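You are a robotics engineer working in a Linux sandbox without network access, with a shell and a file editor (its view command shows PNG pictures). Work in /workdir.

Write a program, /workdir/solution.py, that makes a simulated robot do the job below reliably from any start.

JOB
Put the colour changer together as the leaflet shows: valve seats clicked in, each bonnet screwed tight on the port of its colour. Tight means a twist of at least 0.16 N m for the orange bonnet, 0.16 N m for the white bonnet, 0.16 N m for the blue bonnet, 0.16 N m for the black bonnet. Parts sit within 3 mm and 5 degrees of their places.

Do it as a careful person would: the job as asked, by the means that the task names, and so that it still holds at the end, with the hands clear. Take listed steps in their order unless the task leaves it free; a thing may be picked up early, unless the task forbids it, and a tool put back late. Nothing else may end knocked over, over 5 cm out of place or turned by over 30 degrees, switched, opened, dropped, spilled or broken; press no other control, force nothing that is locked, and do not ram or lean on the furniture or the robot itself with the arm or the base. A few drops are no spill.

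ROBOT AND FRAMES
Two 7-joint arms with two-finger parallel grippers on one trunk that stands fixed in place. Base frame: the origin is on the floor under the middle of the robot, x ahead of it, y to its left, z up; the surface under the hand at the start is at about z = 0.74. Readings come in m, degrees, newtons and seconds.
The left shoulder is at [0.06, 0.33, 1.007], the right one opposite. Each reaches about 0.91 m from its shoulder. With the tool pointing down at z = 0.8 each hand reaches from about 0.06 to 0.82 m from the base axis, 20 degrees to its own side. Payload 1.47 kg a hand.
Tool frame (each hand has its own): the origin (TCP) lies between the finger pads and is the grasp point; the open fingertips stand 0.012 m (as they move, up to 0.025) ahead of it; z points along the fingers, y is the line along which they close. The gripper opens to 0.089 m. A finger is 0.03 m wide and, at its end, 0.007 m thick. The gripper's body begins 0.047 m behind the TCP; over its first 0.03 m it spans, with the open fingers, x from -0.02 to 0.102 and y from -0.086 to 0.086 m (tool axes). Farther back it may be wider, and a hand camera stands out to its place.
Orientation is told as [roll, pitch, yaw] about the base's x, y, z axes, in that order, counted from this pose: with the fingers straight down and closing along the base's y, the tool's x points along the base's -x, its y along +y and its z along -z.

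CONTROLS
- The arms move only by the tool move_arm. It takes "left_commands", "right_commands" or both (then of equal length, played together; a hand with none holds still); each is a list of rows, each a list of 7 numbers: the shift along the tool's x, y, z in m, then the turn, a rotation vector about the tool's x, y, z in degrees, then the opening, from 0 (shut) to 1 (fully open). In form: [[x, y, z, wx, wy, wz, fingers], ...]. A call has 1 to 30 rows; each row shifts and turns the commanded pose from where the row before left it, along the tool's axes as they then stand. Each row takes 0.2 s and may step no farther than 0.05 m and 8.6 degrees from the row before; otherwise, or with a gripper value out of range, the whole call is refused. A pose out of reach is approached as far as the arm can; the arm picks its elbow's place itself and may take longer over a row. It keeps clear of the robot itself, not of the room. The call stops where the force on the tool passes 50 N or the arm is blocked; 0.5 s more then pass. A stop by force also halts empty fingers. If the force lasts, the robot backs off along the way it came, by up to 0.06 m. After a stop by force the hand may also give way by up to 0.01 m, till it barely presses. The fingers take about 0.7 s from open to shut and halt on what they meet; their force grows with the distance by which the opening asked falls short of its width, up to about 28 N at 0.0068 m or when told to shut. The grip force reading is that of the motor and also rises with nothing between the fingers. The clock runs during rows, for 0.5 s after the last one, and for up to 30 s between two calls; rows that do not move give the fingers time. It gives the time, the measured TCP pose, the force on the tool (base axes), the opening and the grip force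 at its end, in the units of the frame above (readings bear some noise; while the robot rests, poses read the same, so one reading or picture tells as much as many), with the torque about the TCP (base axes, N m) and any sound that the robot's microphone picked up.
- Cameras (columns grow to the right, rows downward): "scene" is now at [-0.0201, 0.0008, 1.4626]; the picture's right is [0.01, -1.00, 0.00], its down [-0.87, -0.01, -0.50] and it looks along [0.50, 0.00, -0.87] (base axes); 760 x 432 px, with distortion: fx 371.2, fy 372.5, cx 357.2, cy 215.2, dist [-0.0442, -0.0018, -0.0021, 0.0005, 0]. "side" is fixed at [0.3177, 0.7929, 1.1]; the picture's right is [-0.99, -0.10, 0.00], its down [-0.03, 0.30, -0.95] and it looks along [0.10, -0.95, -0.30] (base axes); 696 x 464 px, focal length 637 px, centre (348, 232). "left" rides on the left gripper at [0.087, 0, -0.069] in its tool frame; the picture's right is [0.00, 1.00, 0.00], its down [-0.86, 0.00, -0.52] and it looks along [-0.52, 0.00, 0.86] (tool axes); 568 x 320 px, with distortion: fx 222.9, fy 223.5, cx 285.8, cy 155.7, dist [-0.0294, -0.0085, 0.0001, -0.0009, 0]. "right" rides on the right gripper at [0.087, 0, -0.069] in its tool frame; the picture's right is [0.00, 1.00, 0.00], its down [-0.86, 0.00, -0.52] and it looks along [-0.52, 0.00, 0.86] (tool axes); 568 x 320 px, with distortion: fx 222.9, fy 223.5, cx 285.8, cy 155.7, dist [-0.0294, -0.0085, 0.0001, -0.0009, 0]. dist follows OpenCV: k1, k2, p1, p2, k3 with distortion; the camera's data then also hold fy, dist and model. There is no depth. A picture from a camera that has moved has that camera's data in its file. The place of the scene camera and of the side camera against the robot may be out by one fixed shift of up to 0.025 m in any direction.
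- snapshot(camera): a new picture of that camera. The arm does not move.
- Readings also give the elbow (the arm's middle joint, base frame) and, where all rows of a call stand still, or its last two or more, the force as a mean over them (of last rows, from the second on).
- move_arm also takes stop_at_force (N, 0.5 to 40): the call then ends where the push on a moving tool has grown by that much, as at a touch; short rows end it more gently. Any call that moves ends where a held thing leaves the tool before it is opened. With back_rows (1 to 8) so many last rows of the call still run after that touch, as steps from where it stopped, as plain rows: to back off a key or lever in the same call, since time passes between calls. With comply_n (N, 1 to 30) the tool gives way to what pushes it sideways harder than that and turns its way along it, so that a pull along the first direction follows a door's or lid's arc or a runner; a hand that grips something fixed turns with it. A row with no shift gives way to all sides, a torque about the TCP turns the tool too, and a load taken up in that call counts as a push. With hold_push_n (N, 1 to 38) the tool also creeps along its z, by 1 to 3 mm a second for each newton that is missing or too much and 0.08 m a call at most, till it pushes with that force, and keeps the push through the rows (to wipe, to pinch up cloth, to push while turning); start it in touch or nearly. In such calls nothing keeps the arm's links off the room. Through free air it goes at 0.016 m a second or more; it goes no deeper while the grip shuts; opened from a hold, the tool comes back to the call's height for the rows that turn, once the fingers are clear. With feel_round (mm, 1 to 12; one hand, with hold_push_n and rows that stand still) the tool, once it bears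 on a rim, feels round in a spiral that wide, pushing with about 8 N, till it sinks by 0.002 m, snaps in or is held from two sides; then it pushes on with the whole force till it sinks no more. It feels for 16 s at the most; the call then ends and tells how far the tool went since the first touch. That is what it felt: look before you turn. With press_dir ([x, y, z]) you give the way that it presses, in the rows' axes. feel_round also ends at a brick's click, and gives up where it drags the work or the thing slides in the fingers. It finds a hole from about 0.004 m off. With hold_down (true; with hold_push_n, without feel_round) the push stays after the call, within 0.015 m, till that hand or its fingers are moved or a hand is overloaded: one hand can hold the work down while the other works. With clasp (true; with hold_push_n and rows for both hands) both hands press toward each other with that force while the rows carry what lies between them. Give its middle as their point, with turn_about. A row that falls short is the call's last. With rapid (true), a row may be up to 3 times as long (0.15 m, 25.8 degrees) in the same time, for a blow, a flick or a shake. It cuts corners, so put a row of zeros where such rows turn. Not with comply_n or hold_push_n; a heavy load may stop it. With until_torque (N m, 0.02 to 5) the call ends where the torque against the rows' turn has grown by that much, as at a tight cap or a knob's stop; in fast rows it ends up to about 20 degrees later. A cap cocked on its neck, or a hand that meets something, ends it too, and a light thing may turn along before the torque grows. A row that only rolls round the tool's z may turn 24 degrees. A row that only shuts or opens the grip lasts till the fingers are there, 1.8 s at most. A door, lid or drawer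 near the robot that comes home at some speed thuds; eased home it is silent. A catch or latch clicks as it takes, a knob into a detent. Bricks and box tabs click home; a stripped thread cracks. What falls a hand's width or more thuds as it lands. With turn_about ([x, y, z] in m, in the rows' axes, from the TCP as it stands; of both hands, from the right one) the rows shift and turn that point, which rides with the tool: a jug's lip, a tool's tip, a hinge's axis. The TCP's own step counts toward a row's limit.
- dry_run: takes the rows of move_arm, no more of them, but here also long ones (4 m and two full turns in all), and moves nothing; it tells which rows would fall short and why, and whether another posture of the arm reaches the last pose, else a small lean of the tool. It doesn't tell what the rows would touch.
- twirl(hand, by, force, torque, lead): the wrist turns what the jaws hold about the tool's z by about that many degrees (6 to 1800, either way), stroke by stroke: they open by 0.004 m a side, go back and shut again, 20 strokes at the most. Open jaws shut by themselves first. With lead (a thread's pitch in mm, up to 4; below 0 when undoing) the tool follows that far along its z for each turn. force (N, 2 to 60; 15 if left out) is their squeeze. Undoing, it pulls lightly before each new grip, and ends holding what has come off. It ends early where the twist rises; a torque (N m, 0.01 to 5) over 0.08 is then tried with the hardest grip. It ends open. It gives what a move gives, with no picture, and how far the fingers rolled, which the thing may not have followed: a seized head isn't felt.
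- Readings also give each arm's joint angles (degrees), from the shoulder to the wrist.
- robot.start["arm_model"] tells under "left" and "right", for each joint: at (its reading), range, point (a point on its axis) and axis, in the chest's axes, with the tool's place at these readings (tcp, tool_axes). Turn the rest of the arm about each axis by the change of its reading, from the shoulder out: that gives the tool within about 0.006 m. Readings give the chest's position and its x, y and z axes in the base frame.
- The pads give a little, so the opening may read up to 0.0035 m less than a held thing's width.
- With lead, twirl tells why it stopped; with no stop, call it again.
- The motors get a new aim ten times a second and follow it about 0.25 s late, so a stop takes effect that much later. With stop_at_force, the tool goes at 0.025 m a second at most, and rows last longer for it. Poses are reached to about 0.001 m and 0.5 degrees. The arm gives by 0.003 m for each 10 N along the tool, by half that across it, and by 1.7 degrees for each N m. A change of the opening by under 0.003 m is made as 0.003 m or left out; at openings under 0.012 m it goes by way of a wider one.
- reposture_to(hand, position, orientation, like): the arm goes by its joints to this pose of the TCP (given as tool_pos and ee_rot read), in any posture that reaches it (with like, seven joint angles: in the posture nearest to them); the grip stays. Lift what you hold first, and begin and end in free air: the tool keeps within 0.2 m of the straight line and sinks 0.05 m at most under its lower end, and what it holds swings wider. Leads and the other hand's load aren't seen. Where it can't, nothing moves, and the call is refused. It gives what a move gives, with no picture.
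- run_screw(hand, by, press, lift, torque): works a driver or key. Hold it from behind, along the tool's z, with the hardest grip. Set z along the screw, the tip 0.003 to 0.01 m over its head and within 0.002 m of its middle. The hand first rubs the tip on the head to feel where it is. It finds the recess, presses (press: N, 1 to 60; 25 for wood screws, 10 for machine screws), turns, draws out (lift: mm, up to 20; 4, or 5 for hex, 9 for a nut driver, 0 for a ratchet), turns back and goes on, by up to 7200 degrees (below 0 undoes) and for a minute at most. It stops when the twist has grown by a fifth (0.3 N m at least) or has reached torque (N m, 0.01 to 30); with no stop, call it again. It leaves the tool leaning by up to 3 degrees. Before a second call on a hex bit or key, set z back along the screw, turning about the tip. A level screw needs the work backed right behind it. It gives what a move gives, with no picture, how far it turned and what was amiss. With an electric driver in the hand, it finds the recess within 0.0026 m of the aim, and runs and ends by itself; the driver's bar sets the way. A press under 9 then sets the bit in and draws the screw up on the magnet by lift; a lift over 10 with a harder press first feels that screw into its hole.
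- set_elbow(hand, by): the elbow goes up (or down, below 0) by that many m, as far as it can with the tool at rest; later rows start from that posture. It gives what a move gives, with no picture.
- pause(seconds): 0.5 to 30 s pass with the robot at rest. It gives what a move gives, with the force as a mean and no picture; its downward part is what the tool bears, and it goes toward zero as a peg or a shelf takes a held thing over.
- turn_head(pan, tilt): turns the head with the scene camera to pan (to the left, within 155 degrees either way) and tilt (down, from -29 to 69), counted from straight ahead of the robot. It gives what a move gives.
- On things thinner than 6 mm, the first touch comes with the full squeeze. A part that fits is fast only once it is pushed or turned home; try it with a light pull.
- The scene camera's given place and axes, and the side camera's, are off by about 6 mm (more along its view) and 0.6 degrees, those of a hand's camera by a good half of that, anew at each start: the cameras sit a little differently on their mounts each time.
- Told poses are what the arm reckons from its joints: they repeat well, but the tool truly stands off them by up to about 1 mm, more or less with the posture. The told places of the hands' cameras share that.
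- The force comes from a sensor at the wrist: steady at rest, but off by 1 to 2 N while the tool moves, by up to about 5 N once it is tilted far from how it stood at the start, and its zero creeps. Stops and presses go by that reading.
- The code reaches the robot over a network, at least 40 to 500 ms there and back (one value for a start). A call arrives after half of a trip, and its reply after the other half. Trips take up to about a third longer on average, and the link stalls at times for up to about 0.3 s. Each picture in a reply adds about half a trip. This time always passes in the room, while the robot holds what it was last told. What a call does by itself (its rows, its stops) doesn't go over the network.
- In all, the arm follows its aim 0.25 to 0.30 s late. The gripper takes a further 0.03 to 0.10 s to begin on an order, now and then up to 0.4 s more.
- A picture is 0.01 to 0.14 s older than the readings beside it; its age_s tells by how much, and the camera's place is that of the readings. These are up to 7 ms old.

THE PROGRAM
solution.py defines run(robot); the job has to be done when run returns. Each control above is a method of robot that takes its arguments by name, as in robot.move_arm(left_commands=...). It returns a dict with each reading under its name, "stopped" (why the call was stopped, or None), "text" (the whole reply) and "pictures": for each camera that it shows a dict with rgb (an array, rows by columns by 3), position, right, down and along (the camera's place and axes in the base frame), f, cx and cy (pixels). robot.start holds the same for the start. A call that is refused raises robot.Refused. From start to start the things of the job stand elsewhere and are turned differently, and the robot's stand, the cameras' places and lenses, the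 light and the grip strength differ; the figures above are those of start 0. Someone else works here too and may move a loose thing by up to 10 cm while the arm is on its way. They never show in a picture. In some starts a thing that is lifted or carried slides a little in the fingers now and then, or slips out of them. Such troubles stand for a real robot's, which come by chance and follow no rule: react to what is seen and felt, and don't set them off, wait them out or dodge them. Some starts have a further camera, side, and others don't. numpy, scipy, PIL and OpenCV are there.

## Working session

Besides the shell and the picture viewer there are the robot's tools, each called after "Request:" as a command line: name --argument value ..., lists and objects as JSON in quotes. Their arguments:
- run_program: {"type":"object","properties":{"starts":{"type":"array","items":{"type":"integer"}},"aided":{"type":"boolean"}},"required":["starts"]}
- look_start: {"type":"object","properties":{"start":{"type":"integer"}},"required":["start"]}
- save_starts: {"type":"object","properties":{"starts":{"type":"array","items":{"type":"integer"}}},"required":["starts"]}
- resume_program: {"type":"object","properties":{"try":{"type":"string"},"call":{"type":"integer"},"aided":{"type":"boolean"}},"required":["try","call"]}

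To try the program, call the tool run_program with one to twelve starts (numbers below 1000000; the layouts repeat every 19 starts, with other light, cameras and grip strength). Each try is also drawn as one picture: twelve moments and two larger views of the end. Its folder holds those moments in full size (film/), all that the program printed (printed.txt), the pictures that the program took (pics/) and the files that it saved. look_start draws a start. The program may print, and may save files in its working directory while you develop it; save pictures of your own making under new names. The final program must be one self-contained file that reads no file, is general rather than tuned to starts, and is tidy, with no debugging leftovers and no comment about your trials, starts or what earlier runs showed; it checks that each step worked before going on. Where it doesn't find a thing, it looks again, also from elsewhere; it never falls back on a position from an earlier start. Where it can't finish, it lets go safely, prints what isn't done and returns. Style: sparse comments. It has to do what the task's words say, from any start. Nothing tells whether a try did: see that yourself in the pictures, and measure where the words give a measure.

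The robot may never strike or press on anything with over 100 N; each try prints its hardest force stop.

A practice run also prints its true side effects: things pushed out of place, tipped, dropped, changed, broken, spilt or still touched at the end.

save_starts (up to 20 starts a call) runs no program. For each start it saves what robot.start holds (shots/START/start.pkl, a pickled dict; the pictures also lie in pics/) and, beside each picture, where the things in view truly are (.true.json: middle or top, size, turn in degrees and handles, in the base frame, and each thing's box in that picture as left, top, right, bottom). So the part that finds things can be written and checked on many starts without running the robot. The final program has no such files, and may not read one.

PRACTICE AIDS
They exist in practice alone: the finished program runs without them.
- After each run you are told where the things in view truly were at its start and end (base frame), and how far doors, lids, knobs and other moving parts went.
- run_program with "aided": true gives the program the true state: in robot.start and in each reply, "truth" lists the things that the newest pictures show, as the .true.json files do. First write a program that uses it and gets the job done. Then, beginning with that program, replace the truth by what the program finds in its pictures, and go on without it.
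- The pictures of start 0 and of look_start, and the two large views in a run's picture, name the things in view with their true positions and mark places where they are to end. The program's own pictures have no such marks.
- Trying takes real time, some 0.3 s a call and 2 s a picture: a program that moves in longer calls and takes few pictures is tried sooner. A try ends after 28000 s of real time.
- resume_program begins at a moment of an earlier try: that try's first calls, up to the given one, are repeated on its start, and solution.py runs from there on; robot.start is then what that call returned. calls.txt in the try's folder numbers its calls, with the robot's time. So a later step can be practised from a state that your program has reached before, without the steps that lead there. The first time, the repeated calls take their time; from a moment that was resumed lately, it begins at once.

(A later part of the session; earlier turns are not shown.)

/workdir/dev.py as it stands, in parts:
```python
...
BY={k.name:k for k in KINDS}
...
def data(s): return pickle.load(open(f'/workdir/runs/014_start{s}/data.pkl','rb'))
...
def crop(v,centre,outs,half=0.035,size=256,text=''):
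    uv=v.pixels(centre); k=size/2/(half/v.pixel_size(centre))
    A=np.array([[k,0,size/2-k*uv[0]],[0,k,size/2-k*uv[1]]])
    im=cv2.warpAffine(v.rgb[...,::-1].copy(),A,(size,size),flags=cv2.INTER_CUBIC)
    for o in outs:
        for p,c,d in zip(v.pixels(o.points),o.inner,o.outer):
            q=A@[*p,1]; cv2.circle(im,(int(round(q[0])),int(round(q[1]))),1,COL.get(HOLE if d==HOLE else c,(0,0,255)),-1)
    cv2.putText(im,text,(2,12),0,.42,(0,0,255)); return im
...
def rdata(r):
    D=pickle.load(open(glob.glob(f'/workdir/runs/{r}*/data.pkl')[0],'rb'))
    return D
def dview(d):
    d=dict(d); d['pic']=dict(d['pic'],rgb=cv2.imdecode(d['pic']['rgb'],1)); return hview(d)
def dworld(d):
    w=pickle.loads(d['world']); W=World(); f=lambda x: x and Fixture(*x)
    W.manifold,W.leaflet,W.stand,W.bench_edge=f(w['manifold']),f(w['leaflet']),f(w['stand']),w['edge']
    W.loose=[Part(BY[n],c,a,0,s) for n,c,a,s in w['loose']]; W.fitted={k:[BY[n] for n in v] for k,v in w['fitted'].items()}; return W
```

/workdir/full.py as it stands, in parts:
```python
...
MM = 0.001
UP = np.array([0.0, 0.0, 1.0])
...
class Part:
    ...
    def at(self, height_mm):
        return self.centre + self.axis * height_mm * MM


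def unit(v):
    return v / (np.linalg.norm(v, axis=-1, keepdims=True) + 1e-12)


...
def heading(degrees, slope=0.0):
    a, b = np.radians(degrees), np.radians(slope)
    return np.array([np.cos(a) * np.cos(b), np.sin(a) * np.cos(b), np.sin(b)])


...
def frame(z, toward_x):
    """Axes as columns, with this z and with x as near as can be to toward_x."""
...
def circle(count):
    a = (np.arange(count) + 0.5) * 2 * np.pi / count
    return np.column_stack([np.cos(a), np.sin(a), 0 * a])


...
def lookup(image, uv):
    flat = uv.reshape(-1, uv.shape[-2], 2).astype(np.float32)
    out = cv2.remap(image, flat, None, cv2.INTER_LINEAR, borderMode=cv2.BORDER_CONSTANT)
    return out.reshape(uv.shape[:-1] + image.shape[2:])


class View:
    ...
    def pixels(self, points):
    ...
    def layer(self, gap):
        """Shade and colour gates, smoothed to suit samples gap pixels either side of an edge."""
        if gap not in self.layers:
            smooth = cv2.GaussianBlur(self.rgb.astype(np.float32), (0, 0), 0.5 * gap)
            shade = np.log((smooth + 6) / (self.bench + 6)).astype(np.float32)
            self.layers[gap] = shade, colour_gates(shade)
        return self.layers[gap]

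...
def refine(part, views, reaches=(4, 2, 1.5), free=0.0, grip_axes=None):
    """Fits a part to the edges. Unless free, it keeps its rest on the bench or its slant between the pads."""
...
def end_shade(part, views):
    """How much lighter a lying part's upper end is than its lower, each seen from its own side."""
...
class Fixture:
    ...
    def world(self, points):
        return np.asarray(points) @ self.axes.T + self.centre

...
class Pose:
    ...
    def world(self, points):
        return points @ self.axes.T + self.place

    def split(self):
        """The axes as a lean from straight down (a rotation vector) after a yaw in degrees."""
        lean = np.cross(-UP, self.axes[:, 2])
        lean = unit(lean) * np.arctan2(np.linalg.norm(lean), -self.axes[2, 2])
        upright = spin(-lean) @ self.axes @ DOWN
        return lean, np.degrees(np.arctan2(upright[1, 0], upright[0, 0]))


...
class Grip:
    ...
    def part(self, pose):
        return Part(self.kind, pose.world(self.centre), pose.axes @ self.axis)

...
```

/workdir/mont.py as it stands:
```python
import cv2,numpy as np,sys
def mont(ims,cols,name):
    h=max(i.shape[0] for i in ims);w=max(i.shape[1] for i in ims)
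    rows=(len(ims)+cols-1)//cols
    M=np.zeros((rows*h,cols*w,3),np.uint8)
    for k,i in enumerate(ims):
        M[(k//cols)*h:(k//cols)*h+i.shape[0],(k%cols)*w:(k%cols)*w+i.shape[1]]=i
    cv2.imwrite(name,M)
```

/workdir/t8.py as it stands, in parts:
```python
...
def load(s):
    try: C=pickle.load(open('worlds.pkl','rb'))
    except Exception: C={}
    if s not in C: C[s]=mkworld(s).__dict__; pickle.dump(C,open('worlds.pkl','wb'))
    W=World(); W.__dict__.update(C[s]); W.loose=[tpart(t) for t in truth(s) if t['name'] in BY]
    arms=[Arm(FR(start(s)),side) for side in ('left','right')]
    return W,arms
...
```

```bash
cd /workdir && cat > t18.py <<'E'
from t9 import *
import sys
r=sys.argv[1]; idx=list(map(int,sys.argv[2:])); D=rdata(r); ims=[]
for i in idx:
    d=D[i]; v=dview(d); W=dworld(d)
    t=[t for t in d['truth'] if t['name']=='white bonnet'][0]; c=np.array(t['centre'])
    ims.append(crop(v,c,[],.05,300,f"{i} tilt{t['tilt']} yaw{t['yaw']}"))
mont(ims,4,'v/a.png')
E
python3 t18.py 026_start53 33 34 35 36 37 38 39; cat t9.py; cat t14.py
```

```text
from dev import *
import sys
def ev(v,p,size=190,text=''):
    view, outline = v.suited_to(p.kind), v.outline_of(p)
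    uv, normal = view.project(outline)
    suits, contrast, seen = (e[0] for e in view.evidence(outline, uv[None], normal, 1.3))
    c=v.pixels(p.centre); k=size/2/(max(.024,p.kind.half*1.5)/v.pixel_size(p.centre))
    A=np.array([[k,0,size/2-k*c[0]],[0,k,size/2-k*c[1]]])
    im=cv2.warpAffine(v.rgb[...,::-1].copy(),A,(size,size),flags=cv2.INTER_CUBIC)
    for q,s,ct,se in zip(uv,suits,contrast,seen):
        q=A@[*q,1]; col=(255,0,255) if se<.5 else (0,0,255) if s<.35 else (255,128,0) if ct<.12 else (0,255,0)
        cv2.circle(im,(int(round(q[0])),int(round(q[1]))),1,col,-1)
    cv2.putText(im,f'{p.score:.2f} {text}',(2,12),0,.45,(0,0,255)); return im
if __name__=='__main__':
  res={}
  for r in RUNS:
    D=drops(r); W,_,_=world_of(D)
    for i,d in enumerate(D):
        if d['tag'] in('pre','close'):
            v=hview(d)
            for t in d['truth']:
                if t['name'] not in BY: continue
                p=tpart(t); nm=t['name']
                if p.kind is NEEDLE and t['tilt']<20: p.sunk_to=STAND_TOP+.023
                if np.linalg.norm(p.centre-v.place)>.26 or lookup(v.clear,v.pixels(part_points(p,.003))).min()<.5: continue
                if t['tilt']>20:
                    c=search(v,p.kind,v.pixels(p.centre),rests(p.kind,STAND_TOP if p.centre[2]>TABLE+p.kind.radius+.007 and p.kind is SPRING else TABLE))
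                    if not c: print('none',r,i,t); continue
                    q=c[0]; nm+=' lying'*('bonn' not in nm)
                else: q=refine(p,[v])
                res.setdefault(nm,[]).append((q.score,np.linalg.norm(q.centre-p.centre),ev(v,q,150)))
            if W.stand and d['truth']:
                st=settle(v,stand_outline,W.stand,(6,3,2))
                for post in st.world(STAND_POSTS):
                    p=Part(SPRING,post+UP*.01,UP)
                    if np.linalg.norm(p.centre-v.place)>.26 or lookup(v.clear,v.pixels(part_points(p,.003))).min()<.5: continue
                    if all(np.linalg.norm((post-t['centre'])[:2])>.015 for t in d['truth'] if t['name'] in BY):
                        q=refine(p,[v]); res.setdefault('bare',[]).append((-q.score,0,ev(v,q,150)))
  ims=[]
  for k,L in sorted(res.items()):
    L.sort(key=lambda x:x[0]); print(k,len(L),np.percentile([x[0] for x in L],[0,10,25,50,90]).round(2),np.percentile([x[1]*1000 for x in L],[50,90,100]).round(1))
    ims+=[x[2] for x in [L[int(len(L)*f)] for f in (0,.05,.12,.25,.5)]]
  mont(ims,10,'v/a.png')
from t9 import *
# pairs of examine views
def pairs(run,kindname):
    D=rdata(run); out=[]; i=0
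    while i<len(D)-1:
        if D[i]['tag'].endswith('examine/look') and D[i+1]['tag']==D[i]['tag']:
            d=D[i+1]; P=Pose(d['p'],d['R']); aim=P.world(np.array([-.03,0,.085])); aim2=Pose(D[i]['p'],D[i]['R']).world(np.array([-.03,0,.085]))
            mid=(d['p']+D[i]['p'])/2-UP*.085
            T=[t for t in (d['truth'] or [])+(D[i]['truth'] or []) if t['name'] in BY and np.linalg.norm((np.array(t['centre'])-mid)[:2])<.025]
            if T:
                t=min(T,key=lambda t:np.linalg.norm((np.array(t['centre'])-mid)[:2]))
                if kindname in t['name']: out.append((run,i,t,D[i],d))
            i+=2
        else: i+=1
    return out
if __name__=='__main__':
    ims=[]
    for run in sys.argv[2:]:
        for r,i,t,a,b in pairs(run,sys.argv[1]):
            W=dworld(b); views=[dview(a),dview(b)]; k=BY[t['name']]; c=np.array(t['centre'])
            W.loose=[q for q in W.loose if q.kind is not k]; p=W.identify(views,Part(k,c+[.002,-.002,0],UP))
            ok=p is not None and np.linalg.norm(p.centre-c)<.004 and (abs(p.tilt-t['tilt'])<15 or k is SPRING and abs(180-p.tilt-t['tilt'])<15)
            print(r[-6:],i,k.name.split()[-1],'true',t['tilt'],c[2],'ok' if ok else 'BAD',p and f'{p.tilt:.0f} s{p.score:.2f} {((p.centre-c)*1000).round(1)}')
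            if p is not None and (not ok or os.environ.get('ALL')): ims+=[ev(v,p,150,f'{i} {t["tilt"]}>{p.tilt:.0f}') for v in views]
    if ims: mont(ims[:48],8,'v/a.png')
```

View /workdir/v/a.png

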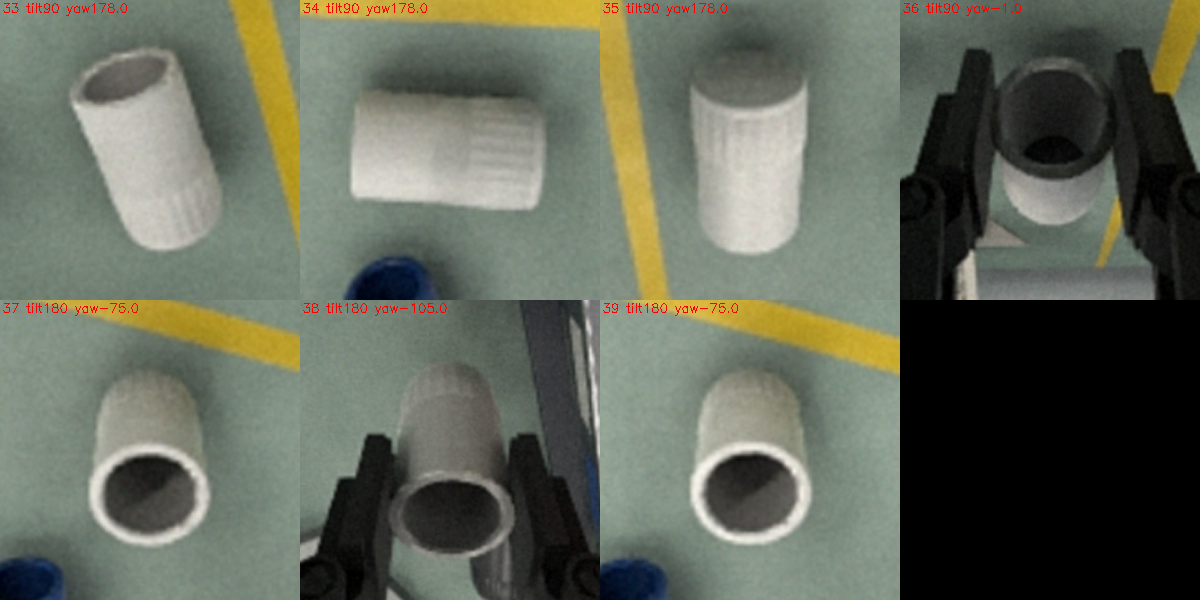

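```bash
cd /workdir && ls runs | tr '\n' ' ' && cat > t19.py <<'E'
from t9 import *
import sys,glob
def groups(D):
    out=[];cur=[]
    for i,d in enumerate(D):
        if d['tag'].endswith('examine/look') and (not cur or (d['t']-D[cur[-1]]['t']<25 and len(cur)<4 and np.linalg.norm(d['p']-D[cur[-1]]['p'])<.09)): cur.append(i)
        else:
            if cur: out.append(cur)
            cur=[i] if d['tag'].endswith('examine/look') else []
    if cur: out.append(cur)
    return out
S=[]
for f in sorted(glob.glob('runs/02[0-9]_start*/data.pkl')):
    D=pickle.load(open(f,'rb'))
    for g in groups(D):
        if len(g)<3 or not D[g[0]].get('truth'): continue
        mid=np.mean([Pose(D[i]['p'],D[i]['R']).world(np.array([.03,0,.085])) for i in g],0)
        mid2=np.mean([Pose(D[i]['p'],D[i]['R']).world(np.array([-.03,0,.085])) for i in g],0)
        T=[t for i in g for t in D[i]['truth'] or [] if 'bonnet' in t['name'] and min(np.linalg.norm((np.array(t['centre'])-m)[:2]) for m in (mid,mid2))<.02]
        if not T: continue
        t=T[-1]
        if abs(t['tilt']-90)>10: continue
        S.append((f.split('/')[1],g,t,[{k:v for k,v in D[i].items() if k!='truth'} for i in g]))
print(len(S)); pickle.dump(S,open('v/ends.pkl','wb'))
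E
python3 t19.py
```

```text
002_start4 003_start0 004_start0 005_start0 006_start0 007_start0 008_start0 009_start0 010_start0 011_start0 012_start0 013_start0 014_start1 014_start2 014_start3 014_start4 014_start5 014_start6 014_start7 014_start8 015_start4 016_start0 017_start11 017_start14 017_start2 017_start3 017_start5 017_start8 018_start0 019_start0 019_start2 019_start5 020_start1 020_start3 020_start6 021_start4 021_start7 021_start8 021_start9 022_start20 022_start22 022_start23 022_start26 022_start28 022_start29 022_start30 022_start31 022_start32 022_start33 023_start23 023_start31 024_start19 024_start21 024_start24 024_start25 024_start27 024_start28 024_start34 024_start35 024_start36 024_start37 025_start34 025_start38 025_start41 025_start43 026_start39 026_start40 026_start42 026_start44 026_start48 026_start50 026_start51 026_start53 026_start54 026_start56 137
```

```bash
cd /workdir && cat > t20.py <<'E'
from t9 import *
S=pickle.load(open('v/ends.pkl','rb')); out=[]; ims=[]
def endpatch(part,views,sign):
    end = part.centre + sign * part.kind.half * part.axis
    view = max(views, key=lambda v: sign * unit(v.place - end) @ part.axis)
    f=sign * unit(view.place - end) @ part.axis
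    sh=view.layer(1.3)[0].mean(-1)
    rs=np.array([4,7,10,12,13,14,15,15.7,16.5])
    rings=np.array([end+r*MM*circle(24)@frame(part.axis,UP).T for r in rs])
    return lookup(sh,view.pixels(rings)),f,view,end
for r,g,t,ds in S:
    views=[dview(d) for d in ds]; k=BY[t['name']]; c=np.array(t['centre'])
    a=refine(Part(k,c,-heading(t['yaw'])),views); b=refine(Part(k,a.centre,-a.axis),views)
    P=[endpatch(a,views,s) for s in (1,-1)]
    out.append((r,g[0],k.name,a.score,b.score,end_shade(a,views),P[0][0],P[1][0],P[0][1],P[1][1]))
    ims.append(np.hstack([crop(p[2],p[3],[],.025,80,f'{len(out)-1}' if i==0 else '') for i,p in enumerate(P)]))
pickle.dump((out,ims),open('v/ends2.pkl','wb'))
E
time python3 t20.py; cat > t21.py <<'E'
import pickle,numpy as np
from mont import mont
out,ims=pickle.load(open('v/ends2.pkl','rb'))
def rim(P):
    inner=P[2:4].mean(0); ring=P[6:8].mean(0); return np.median(np.abs(ring-inner)), np.median(ring-inner)
for name in ('orange','white','blue','black'):
    L=[(i,o) for i,o in enumerate(out) if o[2].startswith(name)]
    print(name,len(L))
    f=lambda x:np.sort(x).round(2)[[0,1,2,3,len(x)//2,-1]]
    print(' dscore',f([o[3]-o[4] for i,o in L])); print(' score',f([o[3] for i,o in L])); print(' shade',f([o[5] for i,o in L]))
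    print(' rimabs',f([rim(o[7])[0]-rim(o[6])[0] for i,o in L])); print(' rim',f([rim(o[7])[1]-rim(o[6])[1] for i,o in L]))
    print(' rim open',f([rim(o[7])[0] for i,o in L]),'closed',f([-rim(o[6])[0] for i,o in L]))
    print(' bad',[(i,o[0][-9:],round(o[3],2),round(o[4],2),round(float(o[5]),2),round(float(rim(o[7])[0]-rim(o[6])[0]),2)) for i,o in L if o[3]-o[4]<.02 or o[5]<.05 or rim(o[7])[0]-rim(o[6])[0]<.05])
mont(ims,8,'v/a.png')
E
python3 t21.py
```

```text
orange 30
 dscore [-0.02 -0.02 -0.01 -0.01  0.02  0.09]
 score [0.04 0.45 0.47 0.5  0.55 0.64]
 shade [-0.05  0.    0.06  0.07  0.95  1.87]
 rimabs [-0.04  0.32  0.35  0.36  0.58  1.08]
 rim [-0.04  0.32  0.35  0.36  0.58  1.08]
 rim open [0.01 0.39 0.41 0.42 0.63 1.11] closed [-0.12 -0.09 -0.09 -0.08 -0.05 -0.03]
 bad [(0, '2_start20', 0.5, 0.51, 0.25, 0.58), (13, '2_start28', 0.55, 0.56, 0.25, 0.47), (16, '2_start29', 0.56, 0.55, 0.51, 0.42), (26, '2_start31', 0.59, 0.58, 1.67, 0.95), (47, '4_start21', 0.52, 0.54, 0.26, 0.51), (52, '4_start24', 0.55, 0.56, 1.87, 1.04), (58, '4_start25', 0.52, 0.51, 1.13, 0.54), (59, '4_start25', 0.45, 0.46, 1.03, 0.49), (68, '4_start28', 0.56, 0.56, 0.19, 0.39), (88, '6_start39', 0.47, 0.46, -0.05, 0.32), (93, '6_start40', 0.52, 0.5, 0.36, 0.72), (97, '6_start42', 0.55, 0.54, 1.55, 1.08), (103, '6_start44', 0.56, 0.55, 1.55, 0.76), (116, '6_start50', 0.57, 0.57, 1.48, 0.68), (120, '6_start51', 0.54, 0.53, 1.27, 0.68), (124, '6_start53', 0.53, 0.52, 1.39, 0.9), (126, '6_start54', 0.04, 0.04, 0.0, -0.04), (132, '6_start56', 0.54, 0.54, 0.95, 0.67)]
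white 39
 dscore [-0.01  0.01  0.01  0.01  0.02  0.05]
 score [0.05 0.05 0.05 0.06 0.34 0.4 ]
 shade [-0.14 -0.08 -0.03  0.    0.44  1.42]
 rimabs [0.04 0.05 0.05 0.08 0.33 0.72]
 rim [0.05 0.05 0.06 0.08 0.38 0.78]
 rim open [0.05 0.06 0.06 0.09 0.38 0.77] closed [-0.09 -0.07 -0.07 -0.06 -0.05 -0.01]
 bad [(6, '2_start22', 0.35, 0.33, -0.08, 0.15), (17, '2_start29', 0.34, 0.33, 0.12, 0.23), (20, '2_start30', 0.33, 0.3, 0.01, 0.34), (22, '2_start30', 0.33, 0.31, 0.06, 0.43), (35, '2_start33', 0.31, 0.29, 0.48, 0.24), (36, '2_start33', 0.05, 0.05, 0.0, 0.05), (38, '2_start33', 0.06, 0.05, 0.0, 0.09), (46, '4_start21', 0.05, 0.05, 0.0, 0.04), (48, '4_start21', 0.05, 0.04, 0.0, 0.05), (60, '4_start25', 0.35, 0.34, 0.18, 0.24), (66, '4_start27', 0.32, 0.31, 0.76, 0.53), (72, '4_start35', 0.35, 0.33, 0.26, 0.13), (82, '4_start37', 0.37, 0.38, 1.32, 0.33), (87, '5_start38', 0.3, 0.28, 0.39, 0.27), (98, '6_start42', 0.3, 0.29, -0.03, 0.42), (105, '6_start44', 0.06, 0.05, 0.0, 0.08), (111, '6_start48', 0.32, 0.3, 0.37, 0.45), (125, '6_start53', 0.34, 0.32, -0.14, 0.11), (127, '6_start54', 0.35, 0.33, 0.06, 0.22)]
blue 33
 dscore [-0.06 -0.04 -0.04 -0.03 -0.    0.06]
 score [0.04 0.04 0.04 0.04 0.39 0.54]
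 shade [0.   0.   0.   0.   0.38 2.03]
 rimabs [-0.06 -0.02 -0.01  0.01  0.52  0.96]
 rim [-0.06 -0.03 -0.03  0.02  0.52  0.96]
 rim open [0.01 0.03 0.03 0.04 0.62 1.01] closed [-0.19 -0.17 -0.11 -0.11 -0.08 -0.01]
 bad [(3, '2_start20', 0.04, 0.04, 0.0, 0.01), (7, '2_start22', 0.39, 0.42, 0.93, 0.66), (15, '2_start28', 0.04, 0.04, 0.0, 0.09), (18, '2_start29', 0.39, 0.4, 1.03, 0.67), (32, '2_start32', 0.43, 0.47, 0.38, 0.59), (37, '2_start33', 0.04, 0.04, 0.0, 0.1), (39, '2_start33', 0.04, 0.04, 0.0, 0.11), (44, '4_start19', 0.44, 0.43, 0.56, 0.61), (49, '4_start21', 0.37, 0.37, 0.14, 0.42), (50, '4_start21', 0.04, 0.04, 0.0, 0.02), (54, '4_start24', 0.04, 0.04, 0.0, -0.01), (55, '4_start24', 0.04, 0.04, 0.0, 0.08), (62, '4_start25', 0.41, 0.39, 1.02, 0.69), (70, '4_start28', 0.04, 0.04, 0.0, 0.07), (74, '4_start35', 0.46, 0.46, 0.61, 0.5), (79, '4_start36', 0.52, 0.51, 1.78, 0.92), (86, '5_start38', 0.35, 0.35, 0.51, 0.57), (91, '6_start39', 0.04, 0.08, 0.0, 0.11), (94, '6_start40', 0.44, 0.42, 0.09, 0.58), (95, '6_start40', 0.04, 0.05, 0.0, 0.01), (99, '6_start42', 0.44, 0.45, 0.61, 0.51), (112, '6_start48', 0.16, 0.22, 2.03, 0.77), (113, '6_start48', 0.04, 0.05, 0.0, -0.02), (114, '6_start48', 0.04, 0.04, 0.0, -0.06), (118, '6_start50', 0.41, 0.4, 1.46, 0.82), (122, '6_start51', 0.49, 0.48, 0.27, 0.55), (129, '6_start54', 0.47, 0.47, 0.51, 0.56), (135, '6_start56', 0.45, 0.45, 0.78, 0.64)]
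black 35
 dscore [-0.03 -0.03 -0.02 -0.01  0.01  0.05]
 score [0.01 0.01 0.01 0.01 0.42 0.54]
 shade [0.   0.   0.   0.   0.69 1.66]
 rimabs [-0.08 -0.04 -0.03 -0.02  0.67  1.14]
 rim [-0.03 -0.03 -0.02 -0.02  0.68  1.14]
 rim open [0.01 0.01 0.01 0.03 0.8  1.2 ] closed [-0.25 -0.18 -0.18 -0.18 -0.11 -0.01]
 bad [(4, '2_start20', 0.5, 0.49, 1.47, 1.12), (8, '2_start22', 0.38, 0.37, 0.83, 0.68), (12, '2_start26', 0.49, 0.5, 0.81, 0.89), (19, '2_start29', 0.39, 0.42, 0.57, 0.46), (25, '2_start30', 0.01, 0.01, 0.0, 0.01), (29, '2_start31', 0.44, 0.43, 0.74, 0.82), (33, '2_start32', 0.5, 0.48, 0.68, 0.74), (40, '2_start33', 0.41, 0.4, 0.69, 0.7), (41, '2_start33', 0.04, 0.03, 0.0, 0.12), (51, '4_start21', 0.46, 0.45, 0.9, 0.79), (57, '4_start25', 0.32, 0.32, 0.0, 0.67), (63, '4_start25', 0.42, 0.4, 0.71, 0.65), (64, '4_start25', 0.01, 0.01, 0.0, -0.03), (67, '4_start27', 0.44, 0.45, 0.72, 0.65), (76, '4_start35', 0.01, 0.01, 0.0, -0.01), (85, '4_start37', 0.02, 0.04, 0.0, -0.08), (109, '6_start44', 0.03, 0.02, 0.0, 0.01), (115, '6_start48', 0.01, 0.01, 0.0, -0.04), (119, '6_start50', 0.41, 0.42, 0.76, 0.73), (123, '6_start51', 0.48, 0.47, 0.5, 0.65), (131, '6_start54', 0.02, 0.02, 0.0, -0.02), (136, '6_start56', 0.49, 0.52, 0.42, 0.75)]
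real	0m12.560s
user	0m12.546s
sys	0m0.216s
```

```bash
cd /workdir && cat > t21.py <<'E'
import pickle,numpy as np
from mont import mont
out,ims=pickle.load(open('v/ends2.pkl','rb'))
V=[(i,o) for i,o in enumerate(out) if o[3]>.15]
def rim(P,a,b,f): return f(P[b].mean(0)-P[a].mean(0))
for nm,a,b,f in (('med',slice(2,4),slice(6,8),np.median),('mean',slice(2,4),slice(6,8),np.mean),('absmean',slice(2,4),slice(6,8),lambda x:np.abs(x).mean()),('mean2',slice(3,5),slice(6,8),np.mean),('mean3',slice(1,4),slice(6,8),np.mean),('mean4',slice(3,4),slice(6,7),np.mean)):
    d=np.array([rim(o[7],a,b,f)-rim(o[6],a,b,f) for i,o in V]); print(nm,len(d),np.sort(d)[:8].round(2),'closed max',np.sort([rim(o[6],a,b,f) for i,o in V])[-3:].round(2),'open min',np.sort([rim(o[7],a,b,f) for i,o in V])[:4].round(2))
d=np.array([rim(o[7],slice(2,4),slice(6,8),np.mean)-rim(o[6],slice(2,4),slice(6,8),np.mean) for i,o in V])
print([(V[j][0],round(V[j][1][8],2),round(V[j][1][9],2),round(float(V[j][1][5]),2)) for j in np.argsort(d)[:12]])
print(np.sort([min(o[8],o[9]) for i,o in V])[:8])
import cv2
mont([cv2.resize(ims[V[j][0]],None,fx=2,fy=2,interpolation=cv2.INTER_CUBIC) for j in np.argsort(d)[:12]],4,'v/a.png')
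E
python3 t21.py
```

```text
med 111 [0.09 0.1  0.21 0.22 0.23 0.23 0.24 0.27] closed max [0.18 0.19 0.25] open min [0.13 0.14 0.2  0.22]
mean 111 [0.06 0.07 0.14 0.14 0.25 0.26 0.26 0.28] closed max [0.22 0.25 0.26] open min [0.09 0.11 0.19 0.21]
absmean 111 [0.14 0.15 0.18 0.18 0.21 0.25 0.25 0.26] closed max [0.22 0.25 0.27] open min [0.2  0.21 0.26 0.27]
mean2 111 [0.04 0.05 0.11 0.13 0.17 0.17 0.19 0.2 ] closed max [0.21 0.23 0.23] open min [0.07 0.08 0.17 0.18]
mean3 111 [0.06 0.09 0.12 0.14 0.26 0.27 0.28 0.29] closed max [0.23 0.26 0.26] open min [0.09 0.13 0.18 0.21]
mean4 111 [0.04 0.05 0.13 0.14 0.21 0.21 0.21 0.24] closed max [0.17 0.19 0.2 ] open min [0.07 0.07 0.17 0.19]
[(6, np.float64(0.49), np.float64(0.47), -0.08), (125, np.float64(0.52), np.float64(0.44), -0.14), (128, np.float64(0.4), np.float64(0.4), 0.07), (127, np.float64(0.4), np.float64(0.4), 0.06), (17, np.float64(0.49), np.float64(0.51), 0.12), (73, np.float64(0.39), np.float64(0.4), 0.18), (88, np.float64(0.49), np.float64(0.5), -0.05), (121, np.float64(0.48), np.float64(0.46), 0.44), (60, np.float64(0.49), np.float64(0.45), 0.18), (72, np.float64(0.38), np.float64(0.4), 0.26), (87, np.float64(0.44), np.float64(0.54), 0.39), (69, np.float64(0.47), np.float64(0.44), 0.72)]
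[-0.08918188  0.32256203  0.34698618  0.36322908  0.36865847  0.38463742
  0.38962951  0.38996395]
```

View /workdir/v/a.png

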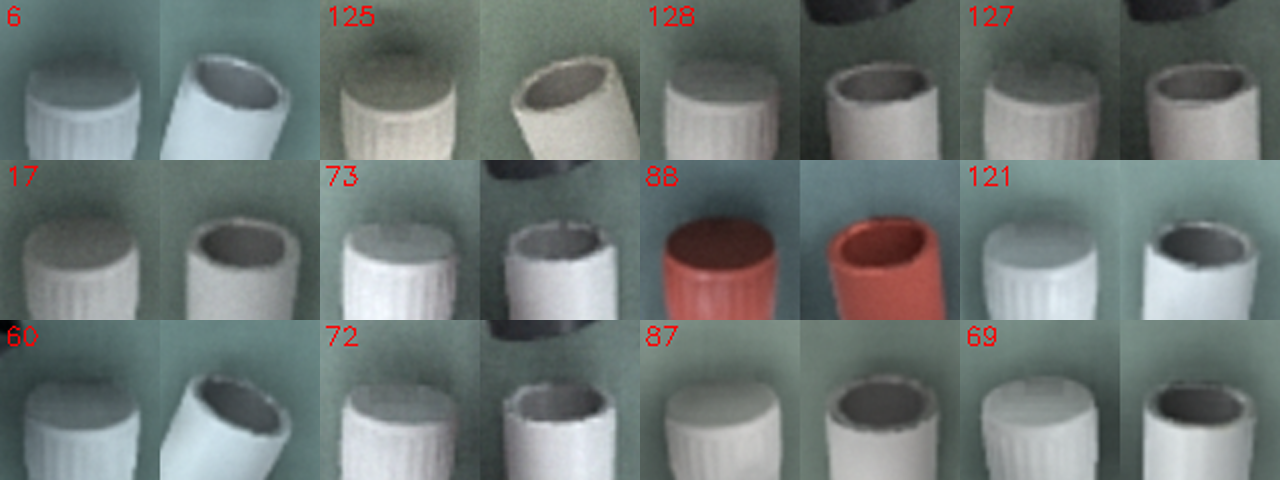

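```bash
cd /workdir && cat > t22.py <<'E'
from t9 import *
out,_=pickle.load(open('v/ends2.pkl','rb'))
V=[o for o in out if o[3]>.15]
up=circle(24)[:,0]
for lim in (1,.7,.5,.2,0):
  for nm,f in (('med',np.median),('mean',np.mean)):
    m=up<lim; g=lambda P:f((P[6:8].mean(0)-P[2:4].mean(0))[m])
    print(lim,nm,np.sort([g(o[7])-g(o[6]) for o in V])[:6].round(2),'closed',np.sort([g(o[6]) for o in V])[-3:].round(2),'open',np.sort([g(o[7]) for o in V])[:4].round(2))
R={}
for f in sorted(glob.glob('runs/02[0-9]_start*/data.pkl')):
    for i,d in enumerate(pickle.load(open(f,'rb'))):
        if d['tag'].endswith('/look') and d.get('truth'):
            for t in d['truth']:
                c=np.array(t['centre'])
                if 'bonnet' in t['name'] and abs(t['tilt']-90)>80 and c[2]<.78 and np.linalg.norm((c-d['p'])[:2])<.04:
                    v=dview(d); k=BY[t['name']]; p=refine(Part(k,c,UP),[v]); end=p.at(29.5)
                    sh=v.layer(1.3)[0].mean(-1); a,b=(lookup(sh,v.pixels(end+r*MM*circle(24)[None])) for r in (11,15.4))
                    R.setdefault((k.name,t['tilt']>90),[]).append((round(float(np.median(b-a)),2),round(p.score,2),round(refine(Part(k,c,-UP),[v]).score,2)))
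for k,L in R.items(): L.sort(); print(k,len(L),L[:2],L[-2:])
E
python3 t22.py
```

```text
1 med [0.09 0.1  0.21 0.22 0.23 0.23] closed [0.18 0.19 0.25] open [0.13 0.14 0.2  0.22]
1 mean [0.06 0.07 0.14 0.14 0.25 0.26] closed [0.22 0.25 0.26] open [0.09 0.11 0.19 0.21]
0.7 med [-0.    0.02  0.13  0.17  0.19  0.2 ] closed [0.34 0.37 0.38] open [0.01 0.05 0.14 0.15]
0.7 mean [0.02 0.04 0.11 0.13 0.21 0.23] closed [0.28 0.31 0.33] open [0.04 0.06 0.14 0.14]
0.5 med [-0.05 -0.02  0.05  0.07  0.12  0.18] closed [0.38 0.41 0.41] open [-0.04 -0.01  0.06  0.07]
0.5 mean [-0.01  0.02  0.08  0.12  0.18  0.19] closed [0.32 0.35 0.38] open [-0.    0.03  0.11  0.12]
0.2 med [-0.11 -0.05 -0.02  0.02  0.03  0.1 ] closed [0.41 0.42 0.43] open [-0.09 -0.06 -0.    0.02]
0.2 mean [-0.06 -0.01  0.05  0.09  0.14  0.14] closed [0.37 0.4  0.43] open [-0.04 -0.01  0.07  0.07]
0 med [-0.11 -0.1  -0.04 -0.03 -0.02  0.09] closed [0.43 0.45 0.47] open [-0.11 -0.1  -0.04 -0.03]
0 mean [-0.09 -0.05  0.02  0.04  0.07  0.12] closed [0.42 0.44 0.47] open [-0.09 -0.06  0.01  0.02]
('orange bonnet', False) 34 [(-0.05, 0.61, 0.38), (-0.03, 0.36, 0.23)] [(0.03, 0.69, 0.47), (0.05, 0.44, 0.47)]
('white bonnet', False) 34 [(-0.03, 0.29, 0.22), (-0.03, 0.31, 0.23)] [(0.01, 0.36, 0.28), (0.01, 0.38, 0.29)]
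('white bonnet', True) 11 [(0.94, 0.34, 0.37), (0.99, 0.36, 0.4)] [(1.18, 0.33, 0.39), (1.19, 0.37, 0.42)]
('blue bonnet', False) 36 [(-0.09, 0.36, 0.28), (-0.06, 0.23, 0.17)] [(0.06, 0.22, 0.27), (0.08, 0.35, 0.5)]
('black bonnet', False) 28 [(-0.16, 0.64, 0.39), (-0.14, 0.51, 0.35)] [(0.06, 0.57, 0.44), (0.1, 0.54, 0.47)]
```

```bash
cd /workdir && cat > t22.py <<'E'
import pickle,numpy as np
from full import circle
out,_=pickle.load(open('v/ends2.pkl','rb'))
V=[o for o in out if o[3]>.15]
up=circle(24)[:,0]
for lo,hi in ((-1,1),(-.5,.5),(-.3,.3),(-.3,.7),(0,.7),(0,1),(.3,1),(-.5,1)):
  for a,b in ((slice(2,4),slice(6,8)),(slice(3,4),slice(7,8)),(slice(3,5),slice(6,9))):
    m=(up>lo)&(up<hi); g=lambda P:np.median((P[b].mean(0)-P[a].mean(0))[m])
    print(lo,hi,a.start,b.start,np.sort([g(o[7])-g(o[6]) for o in V])[:6].round(2),'closed',np.sort([g(o[6]) for o in V])[-3:].round(2),'open',np.sort([g(o[7]) for o in V])[:4].round(2))
E
python3 t22.py
```

```text
-1 1 2 6 [0.09 0.1  0.21 0.22 0.23 0.23] closed [0.18 0.19 0.25] open [0.13 0.14 0.2  0.22]
-1 1 3 7 [0.1  0.1  0.2  0.21 0.24 0.26] closed [0.23 0.24 0.34] open [0.13 0.14 0.19 0.23]
-1 1 3 6 [0.07 0.11 0.16 0.18 0.19 0.23] closed [0.25 0.26 0.34] open [0.11 0.14 0.15 0.21]
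-0.5 0.5 2 6 [0.15 0.17 0.23 0.25 0.29 0.32] closed [0.23 0.25 0.25] open [0.19 0.23 0.27 0.27]
-0.5 0.5 3 7 [0.13 0.15 0.21 0.25 0.27 0.31] closed [0.29 0.31 0.37] open [0.18 0.19 0.2  0.29]
-0.5 0.5 3 6 [0.11 0.13 0.14 0.2  0.23 0.27] closed [0.31 0.31 0.39] open [0.12 0.14 0.17 0.22]
-0.3 0.3 2 6 [0.14 0.22 0.24 0.24 0.31 0.34] closed [0.25 0.27 0.29] open [0.19 0.25 0.28 0.32]
-0.3 0.3 3 7 [0.12 0.13 0.19 0.24 0.27 0.29] closed [0.34 0.37 0.38] open [0.15 0.18 0.25 0.29]
-0.3 0.3 3 6 [0.08 0.09 0.13 0.19 0.22 0.25] closed [0.37 0.39 0.39] open [0.07 0.14 0.19 0.22]
-0.3 0.7 2 6 [0.2  0.22 0.26 0.29 0.34 0.36] closed [0.11 0.12 0.12] open [0.24 0.28 0.3  0.34]
-0.3 0.7 3 7 [0.22 0.24 0.25 0.27 0.29 0.34] closed [0.15 0.15 0.16] open [0.23 0.3  0.3  0.32]
-0.3 0.7 3 6 [0.18 0.21 0.23 0.23 0.25 0.32] closed [0.16 0.16 0.19] open [0.18 0.26 0.27 0.3 ]
0 0.7 2 6 [0.21 0.21 0.29 0.33 0.33 0.36] closed [0.1  0.1  0.11] open [0.25 0.28 0.35 0.38]
0 0.7 3 7 [0.23 0.26 0.29 0.31 0.38 0.4 ] closed [0.12 0.12 0.14] open [0.28 0.31 0.33 0.41]
0 0.7 3 6 [0.18 0.21 0.25 0.3  0.32 0.33] closed [0.14 0.15 0.15] open [0.21 0.28 0.33 0.35]
0 1 2 6 [0.17 0.18 0.24 0.24 0.35 0.36] closed [0.14 0.15 0.17] open [0.25 0.26 0.38 0.4 ]
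0 1 3 7 [0.17 0.22 0.26 0.27 0.29 0.36] closed [0.18 0.2  0.2 ] open [0.29 0.33 0.42 0.43]
0 1 3 6 [0.16 0.19 0.25 0.25 0.26 0.29] closed [0.2  0.2  0.21] open [0.28 0.33 0.37 0.38]
0.3 1 2 6 [0.12 0.18 0.19 0.22 0.33 0.33] closed [0.16 0.18 0.19] open [0.22 0.26 0.35 0.4 ]
0.3 1 3 7 [0.16 0.2  0.24 0.24 0.34 0.34] closed [0.2  0.22 0.22] open [0.29 0.33 0.42 0.43]
0.3 1 3 6 [0.14 0.16 0.23 0.24 0.3  0.3 ] closed [0.21 0.21 0.23] open [0.28 0.33 0.37 0.41]
-0.5 1 2 6 [0.16 0.16 0.26 0.27 0.29 0.3 ] closed [0.13 0.14 0.15] open [0.22 0.22 0.33 0.35]
-0.5 1 3 7 [0.17 0.19 0.23 0.26 0.28 0.31] closed [0.17 0.18 0.18] open [0.24 0.29 0.3  0.33]
-0.5 1 3 6 [0.12 0.18 0.19 0.23 0.27 0.3 ] closed [0.19 0.19 0.19] open [0.23 0.24 0.25 0.32]
```

```bash
cd /workdir && for s in 40 44 54; do echo == $s; grep -n -B9 -A7 "EXC advance" runs/026_start$s/log.txt | grep -vE 'fell_in False|ELBOW' | cut -c1-230; done
```

```text
== 40
289-1085 PIC61 advance/enter/enter/check_grip
290-1085 check_grip <blue bonnet [464.5  30.1 799.1] t0 s0.00 err [-0.5  1.1 -0.9] tilt 0/1>
292-1086 DRY left hand would fall short: row 5 (row 5: joint 6 at its end (1 is at the shoulder); short by 0.017 m and 0.0 degrees; another posture of the arm reaches the last pose)
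293-1088 REPOSTURE left
294-1088 REF it found no way there; nothing moved
295-1088 DRY left hand would fall short: row 4 (row 4: joint 6 at its end (1 is at the shoulder); short by 0.022 m and 0.0 degrees; another posture of the arm reaches the last pose)
296-1088 EXC enter Setback("the left arm can't get there")
297:1088 EXC advance Setback("the left arm can't get there")
299-1094   set_down l stop_=3 [418.7  58.2 805.6] F [-0.2  0.1  1. ] tz 0.02 w 0.0344  10 :  
302-1100 DRY left hand would fall short: row 5 (row 5: the arm is stretched; short by 0.012 m and 2.0 degrees; another posture of the arm reaches the last pose)
303-1100 REPOSTURE left
304-1113   touch l stop_=3 [540.   28.6 866.7] F [-0.1  0.3  1.1] tz 0.02 w 0.0  17 :  
== 44
56-178   feel_top l hold_=6.0 [488.4  41.4 836.3] F [ 1.2 -0.3  5.4] tz 0.0 w 0.0  
57-180   feel_top l hold_=2 [487.5  41.6 836.3] F [0.7 0.2 2.6] tz 0.0 w 0.0  
58-181 feel_top -0.0001
59-181 advance DONE valve seat white
62-186 PIC14 advance/prepare/locate/look
63-186 prepare <move left sl0 L0 op34 port1 short0 c0.6 roll 235>234 put[488.2 -21.1 829. ] <valve seat [ 232.  -130.7  751.8] t0 s0.55 err [-0.   0.3 -0.2] tilt 0/0>>
64-194   pick l stop_=5 [ 231.6 -130.   780.8] F [ 0.1 -0.1 -0.4] tz 0.0 w 0.0336  
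65:198 EXC advance Setback('the fingers shut to 0 mm instead of on the valve seat')
67-204 PIC15 advance/prepare/find/look_for/look
68-204 detect <valve seat [ 240.2 -210.7  751.9] t0 s0.54 err [ 0.2  0.3 -0.1] tilt 0/0> <valve seat [588.2  55.1 752. ] t0 s0.26 err [100.2  14.1 -48. ] tilt 0/0>
69-208 PIC16 advance/prepare/find/look_for/confirm/locate/examine/look
70-212 PIC17 advance/prepare/find/look_for/confirm/locate/examine/look
71-215 PIC18 advance/prepare/find/look_for/confirm/locate/examine/look
72-215 examine <valve seat [ 240.2 -210.9  751.1] t0 s0.41 err [ 0.2  0.1 -0.9] tilt 0/0>
--
241-854 PIC50 advance/prepare/locate/examine/look
242-858 PIC51 advance/prepare/locate/examine/look
243-861 PIC52 advance/prepare/locate/examine/look
244-861 examine <white bonnet [345.9  40.1 757.3] t90 s0.35 err [-0.1 -0.9  0.3] tilt 90/90>
245-861 prepare <move right sl70 L0 op46 port0 short0 c4.4 roll 86>245 put[321.5  42.6 785.4] <white bonnet [345.9  40.1 757.3] t90 s0.63 err [-0.1 -0.9  0.3] tilt 90/90>>
246-871   pick r stop_=5 [357.7  29.  770.3] F [ 0.3  0.1 -0.3] tz 0.0 w 0.0461  
247-874 PIC53 advance/shift_part/check_grip
248-874 check_grip <white bonnet [345.4  40.1 772.6] t91 s0.00 err [-0.6  0.1 -0.4] tilt 91/90>
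249-883   set_down r stop_=3 [322.1  41.5 795.9] F [-0.8  1.2  0.9] tz -0.03 w 0.0349  10 :  
250:884 EXC advance Setback('something is in the way of the white bonnet')
251-898   set_down r stop_=3 [357.9  28.3 770.5] F [-0.1  0.  -0.3] tz -0.02 w 0.0349  19 :  
253-911   touch r stop_=3 [488.6  40.7 866.7] F [ 0.3 -0.2  0.2] tz -0.02 w 0.0  15 :  
254-912 feel_top 0.0006
255-916 PIC54 advance/prepare/locate/examine/look
256-920 PIC55 advance/prepare/locate/examine/look
257-924 PIC56 advance/prepare/locate/examine/look
== 54
219-867   touch l stop_=3 [589.1  91.7 866.8] F [0.3 0.5 0.9] tz -0.02 w 0.0  16 :  
220-868 feel_top 0.0011
221-871 PIC43 advance/prepare/locate/examine/look
222-875 PIC44 advance/prepare/locate/examine/look
223-880 PIC45 advance/prepare/locate/examine/look
224-880 examine <white bonnet [513.1 151.3 757.9] t90 s0.35 err [0.1 0.3 0.9] tilt 90/90>
225-880 prepare <move left sl-45 L0 op46 port0 short0 c2.7 roll 101>50 put[457.6 189.2 791. ] <white bonnet [513.1 151.3 757.9] t90 s0.62 err [0.1 0.3 0.9] tilt 90/90>>
227-894   pick l stop_=5 [515.7 172.2 774. ] F [ 1.1 -2.   3.2] tz -0.17 w 0.0456  22 :  
228:894 EXC advance Setback('the fingers met something on their way down to the white bonnet')
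231-905   touch l stop_=3 [588.6  91.3 866.8] F [0.2 0.3 0.6] tz -0.01 w 0.0  15 :  
232-907 feel_top 0.0011
233-909 PIC46 advance/prepare/locate/examine/look
234-914 PIC47 advance/prepare/locate/examine/look
235-918 PIC48 advance/prepare/locate/examine/look
```

```bash
cd /workdir && sed -n 255,275p runs/026_start44/log.txt | cut -c1-230; echo; sed -n 235,248p runs/026_start54/log.txt | cut -c1-230; echo; sed -n 275,292p runs/026_start40/log.txt | cut -c1-230; sed -n 304,330p runs/026_start40/log.txt | cut -c1-200; cat t11.py; python3 t11.py 026_start44 52 53 54 55
```

```text
916 PIC54 advance/prepare/locate/examine/look
920 PIC55 advance/prepare/locate/examine/look
924 PIC56 advance/prepare/locate/examine/look
924 examine <white bonnet [347.8  41.1 757.8] t90 s0.36 err [-0.2 -0.9 -0.2] tilt 90/90>
930 ELBOW -40.9 -23.7 [ 0.4 -0.9 -0.3] 1.4 
940 PIC57 advance/prepare/locate/examine/look
944 PIC58 advance/prepare/locate/examine/look
948 PIC59 advance/prepare/locate/examine/look
948 examine <white bonnet [347.3  42.  756.7] t90 s0.43 err [-0.7 -0.  -1.3] tilt 90/90>
953 PIC60 advance/prepare/confirm/locate/examine/look
957 PIC61 advance/prepare/confirm/locate/examine/look
962 PIC62 advance/prepare/confirm/locate/examine/look
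962 examine <black bonnet [413.1  46.2 756.6] t90 s0.40 err [ 0.1  0.2 -0.4] tilt 90/90>
962 prepare <move left sl70 L0 op46 port0 short0 c4.5 roll 181>289 put[308.4  42.6 785.4] <white bonnet [347.   40.8 756.5] t90 s0.00 err [-1.  -1.2 -1.5] tilt 90/90>>
974   pick l stop_=5 [359.2  29.5 770. ] F [ 0.7  0.2 -0.6] tz 0.04 w 0.0456  
977 PIC63 advance/shift_part/check_grip
977 check_grip <white bonnet [346.4  41.6 772. ] t90 s0.00 err [-0.6  0.6 -1. ] tilt 90/90>
992   set_down l stop_=3 [308.2  42.8 785.6] F [ 0.7  0.3 -0.5] tz 0.09 w 0.0344  12 :  
994 advance 
994 fell_in False
994 ELBOW -21.1 -21.1 [ 0.1  0.  -0.1] 1.2 

918 PIC48 advance/prepare/locate/examine/look
918 examine <white bonnet [512.6 151.4 758.1] t90 s0.35 err [-0.4  0.4  1.1] tilt 90/90>
918 prepare <move left sl55 L0 op46 port0 short0 c3.9 roll 281>276 put[462.9 173.8 797.5] <white bonnet [512.6 151.4 758.1] t90 s0.62 err [-0.4  0.4  1.1] tilt 90/90>>
930   pick l stop_=5 [516.1 179.1 780.2] F [ 1.3 -1.6  2.1] tz -0.13 w 0.0456  
933 PIC49 advance/shift_part/check_grip
933 check_grip <white bonnet [512.4 151.3 773.1] t90 s0.00 err [-0.6  0.3  0.1] tilt 90/90>
944   set_down l stop_=3 [463.4 173.6 798.1] F [-0.9  1.3 -0.2] tz -0.13 w 0.0347  14 :  
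947 advance 
947 fell_in False
950 PIC50 advance/prepare/locate/look
950 prepare <move left sl0 L0 op46 port1 short0 c0.2 roll 273>279 put[588.5  91.6 853.4] <white bonnet [469.2 195.8 769.4] t0 s0.00 err [ 0.2  0.8 -0.6] tilt 0/0>>
958   pick l stop_=5 [468.7 195.9 805.3] F [0.4 0.3 0. ] tz -0.02 w 0.0464  
963 PIC51 advance/enter/enter/check_grip
963 check_grip <white bonnet [514.3  90.7 824.6] t0 s0.00 err [ 0.3  0.7 -0.4] tilt 0/1>

1042 prepare <move left sl55 L0 op46 port0 short0 c1.5 roll 39>126 put[418.6  73.2 801.2] <blue bonnet [419.6  57.5 757.3] t90 s0.00 err [1.6 0.5 0.3] tilt 90/90>>
1042 ELBOW 26.7 26.7 [0.1 0.  0.6] 2.1 
1050   pick l stop_=5 [387.4  58.1 772.4] F [ 0.1 -0.3  0. ] tz 0.06 w 0.0464  
1055 PIC59 advance/shift_part/check_grip
1055 check_grip <blue bonnet [418.9  57.  771.7] t90 s0.00 err [ 0.9  0.  -0.3] tilt 90/90>
1055 ELBOW 28.1 28.1 [ 0.2 -0.3  0.9] 1.1 
1065   set_down l stop_=3 [418.6  72.8 800. ] F [-0.9 -0.9  1.2] tz 0.13 w 0.0344  12 :  
1067 advance 
1067 fell_in False
1067 ELBOW 29.5 20.2 [0.5 0.1 0.9] 1.3 
1072 PIC60 advance/prepare/locate/look
1072 prepare <move left sl0 L0 op46 port1 short0 c0.2 roll 127>122 put[540.   29.6 853.4] <blue bonnet [418.5  59.  769.1] t0 s0.00 err [ 0.5  1.  -0.9] tilt 0/0>>
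1079   pick l stop_=5 [418.2  58.7 804.4] F [-0.3  0.1  0.8] tz 0.02 w 0.046  
1082 ELBOW -31.8 -18.9 [ 0.1 -0.2  0.7] 1.1 
1085 PIC61 advance/enter/enter/check_grip
1085 check_grip <blue bonnet [464.5  30.1 799.1] t0 s0.00 err [-0.5  1.1 -0.9] tilt 0/1>
1085 ELBOW -28.8 -13.4 [ 0.1 -0.9  2.2] 1.4 
1086 DRY left hand would fall short: row 5 (row 5: joint 6 at its end (1 is at the shoulder); short by 0.017 m and 0.0 degrees; another posture of the arm reaches the last pose)
1113   touch l stop_=3 [540.   28.6 866.7] F [-0.1  0.3  1.1] tz 0.02 w 0.0  17 :  
1114 feel_top 0.0002
1116 PIC62 advance/prepare/locate/look
1116 prepare <move left sl0 L0 op46 port1 short0 c0.2 roll 157>152 put[540.   29.6 853.4] <blue bonnet [420.3  58.  769. ] t1 s0.00 err [ 1.3 -0.  -1. ] tilt 1/0>>
1121   pick l stop_=5 [420.4  58.1 805.3] F [-0.4  0.4  0.7] tz 0.01 w 0.0456  
1125 PIC63 advance/enter/enter/check_grip
1125 check_grip <blue bonnet [466.4  28.8 792.4] t0 s0.00 err [ 1.4  0.8 -0.6] tilt 0/1>
1133   feel_way_in l stop_=4 [539.1  29.5 858.7] F [-3.3  1.   1.4] tz 0.01 w 0.0344  23 :  
1133 enter 0.0046
1139 ELBOW -28.6 -12.2 [-0.1  0.   0.7] 1.2 
1151   turn_bonnet l until=0.08 [538.9  29.4 856.9] F [-2.  -0.5  0.7] tz 0.04 w 0.0348  
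1174   turn_bonnet l until=0.08 [539.3  29.4 856.4] F [-3.1 -0.4  0.8] tz 0.06 w 0.0348  
1195   turn_bonnet l until=0.08 [539.3  30.4 855.5] F [-4.1  1.9  0.5] tz 0.05 w 0.0344  
1199   turn_bonnet l until=0.08 [539.8  29.4 854.9] F [ 0.6 -0.7 -1.5] tz 0.01 w 0.0344  
1222   turn_bonnet l until=0.08 [539.1  29.4 854.5] F [-3.1  0.6  1. ] tz 0.04 w 0.0348  
1224   turn_bonnet l until=0.08 [539.1  29.5 854.3] F [-1.2  0.2  0.7] tz -0.12 w 0.0348  10 : the torque grew by the amount asked 
1226 turn_bonnet 1060.5706
1228 ELBOW 21.0 21.0 [0.  0.  0.7] 0.9 
1236   touch l stop_=3 [539.6  29.  871.9] F [-0.9  0.1  1.1] tz 0.02 w 0.0  17 :  
1238 feel_top -0.0001
1246   grasp_bonnet l stop_=5 [540.3  29.4 854.8] F [0.  0.  0.8] tz 0.01 w 0.0464  
1258 tighten True [0.02, 0.19, 0.22, 0.23, 0.26, 0.01, 0.01]
1258 advance DONE blue bonnet blue
1258 fell_in False
1264   touch l stop_=3 [540.7 -32.7 864.4] F [-0.1 -0.4  1.5] tz 0.02 w 0.0  17 :  
1265 feel_top -0.0006
1269 PIC64 advance/prepare/locate/examine/look
from t9 import *
D=rdata(sys.argv[1]); ims=[]
for i in map(int,sys.argv[2:]):
    d=D[i]; v=dview(d); im=v.rgb[...,::-1].copy(); cv2.putText(im,f"{i} t{d['t']:.0f} {d['tag'][-40:]}",(2,12),0,.45,(0,0,255)); ims.append(im)
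mont(ims,3 if len(ims)>4 else 2,'v/a.png')
```

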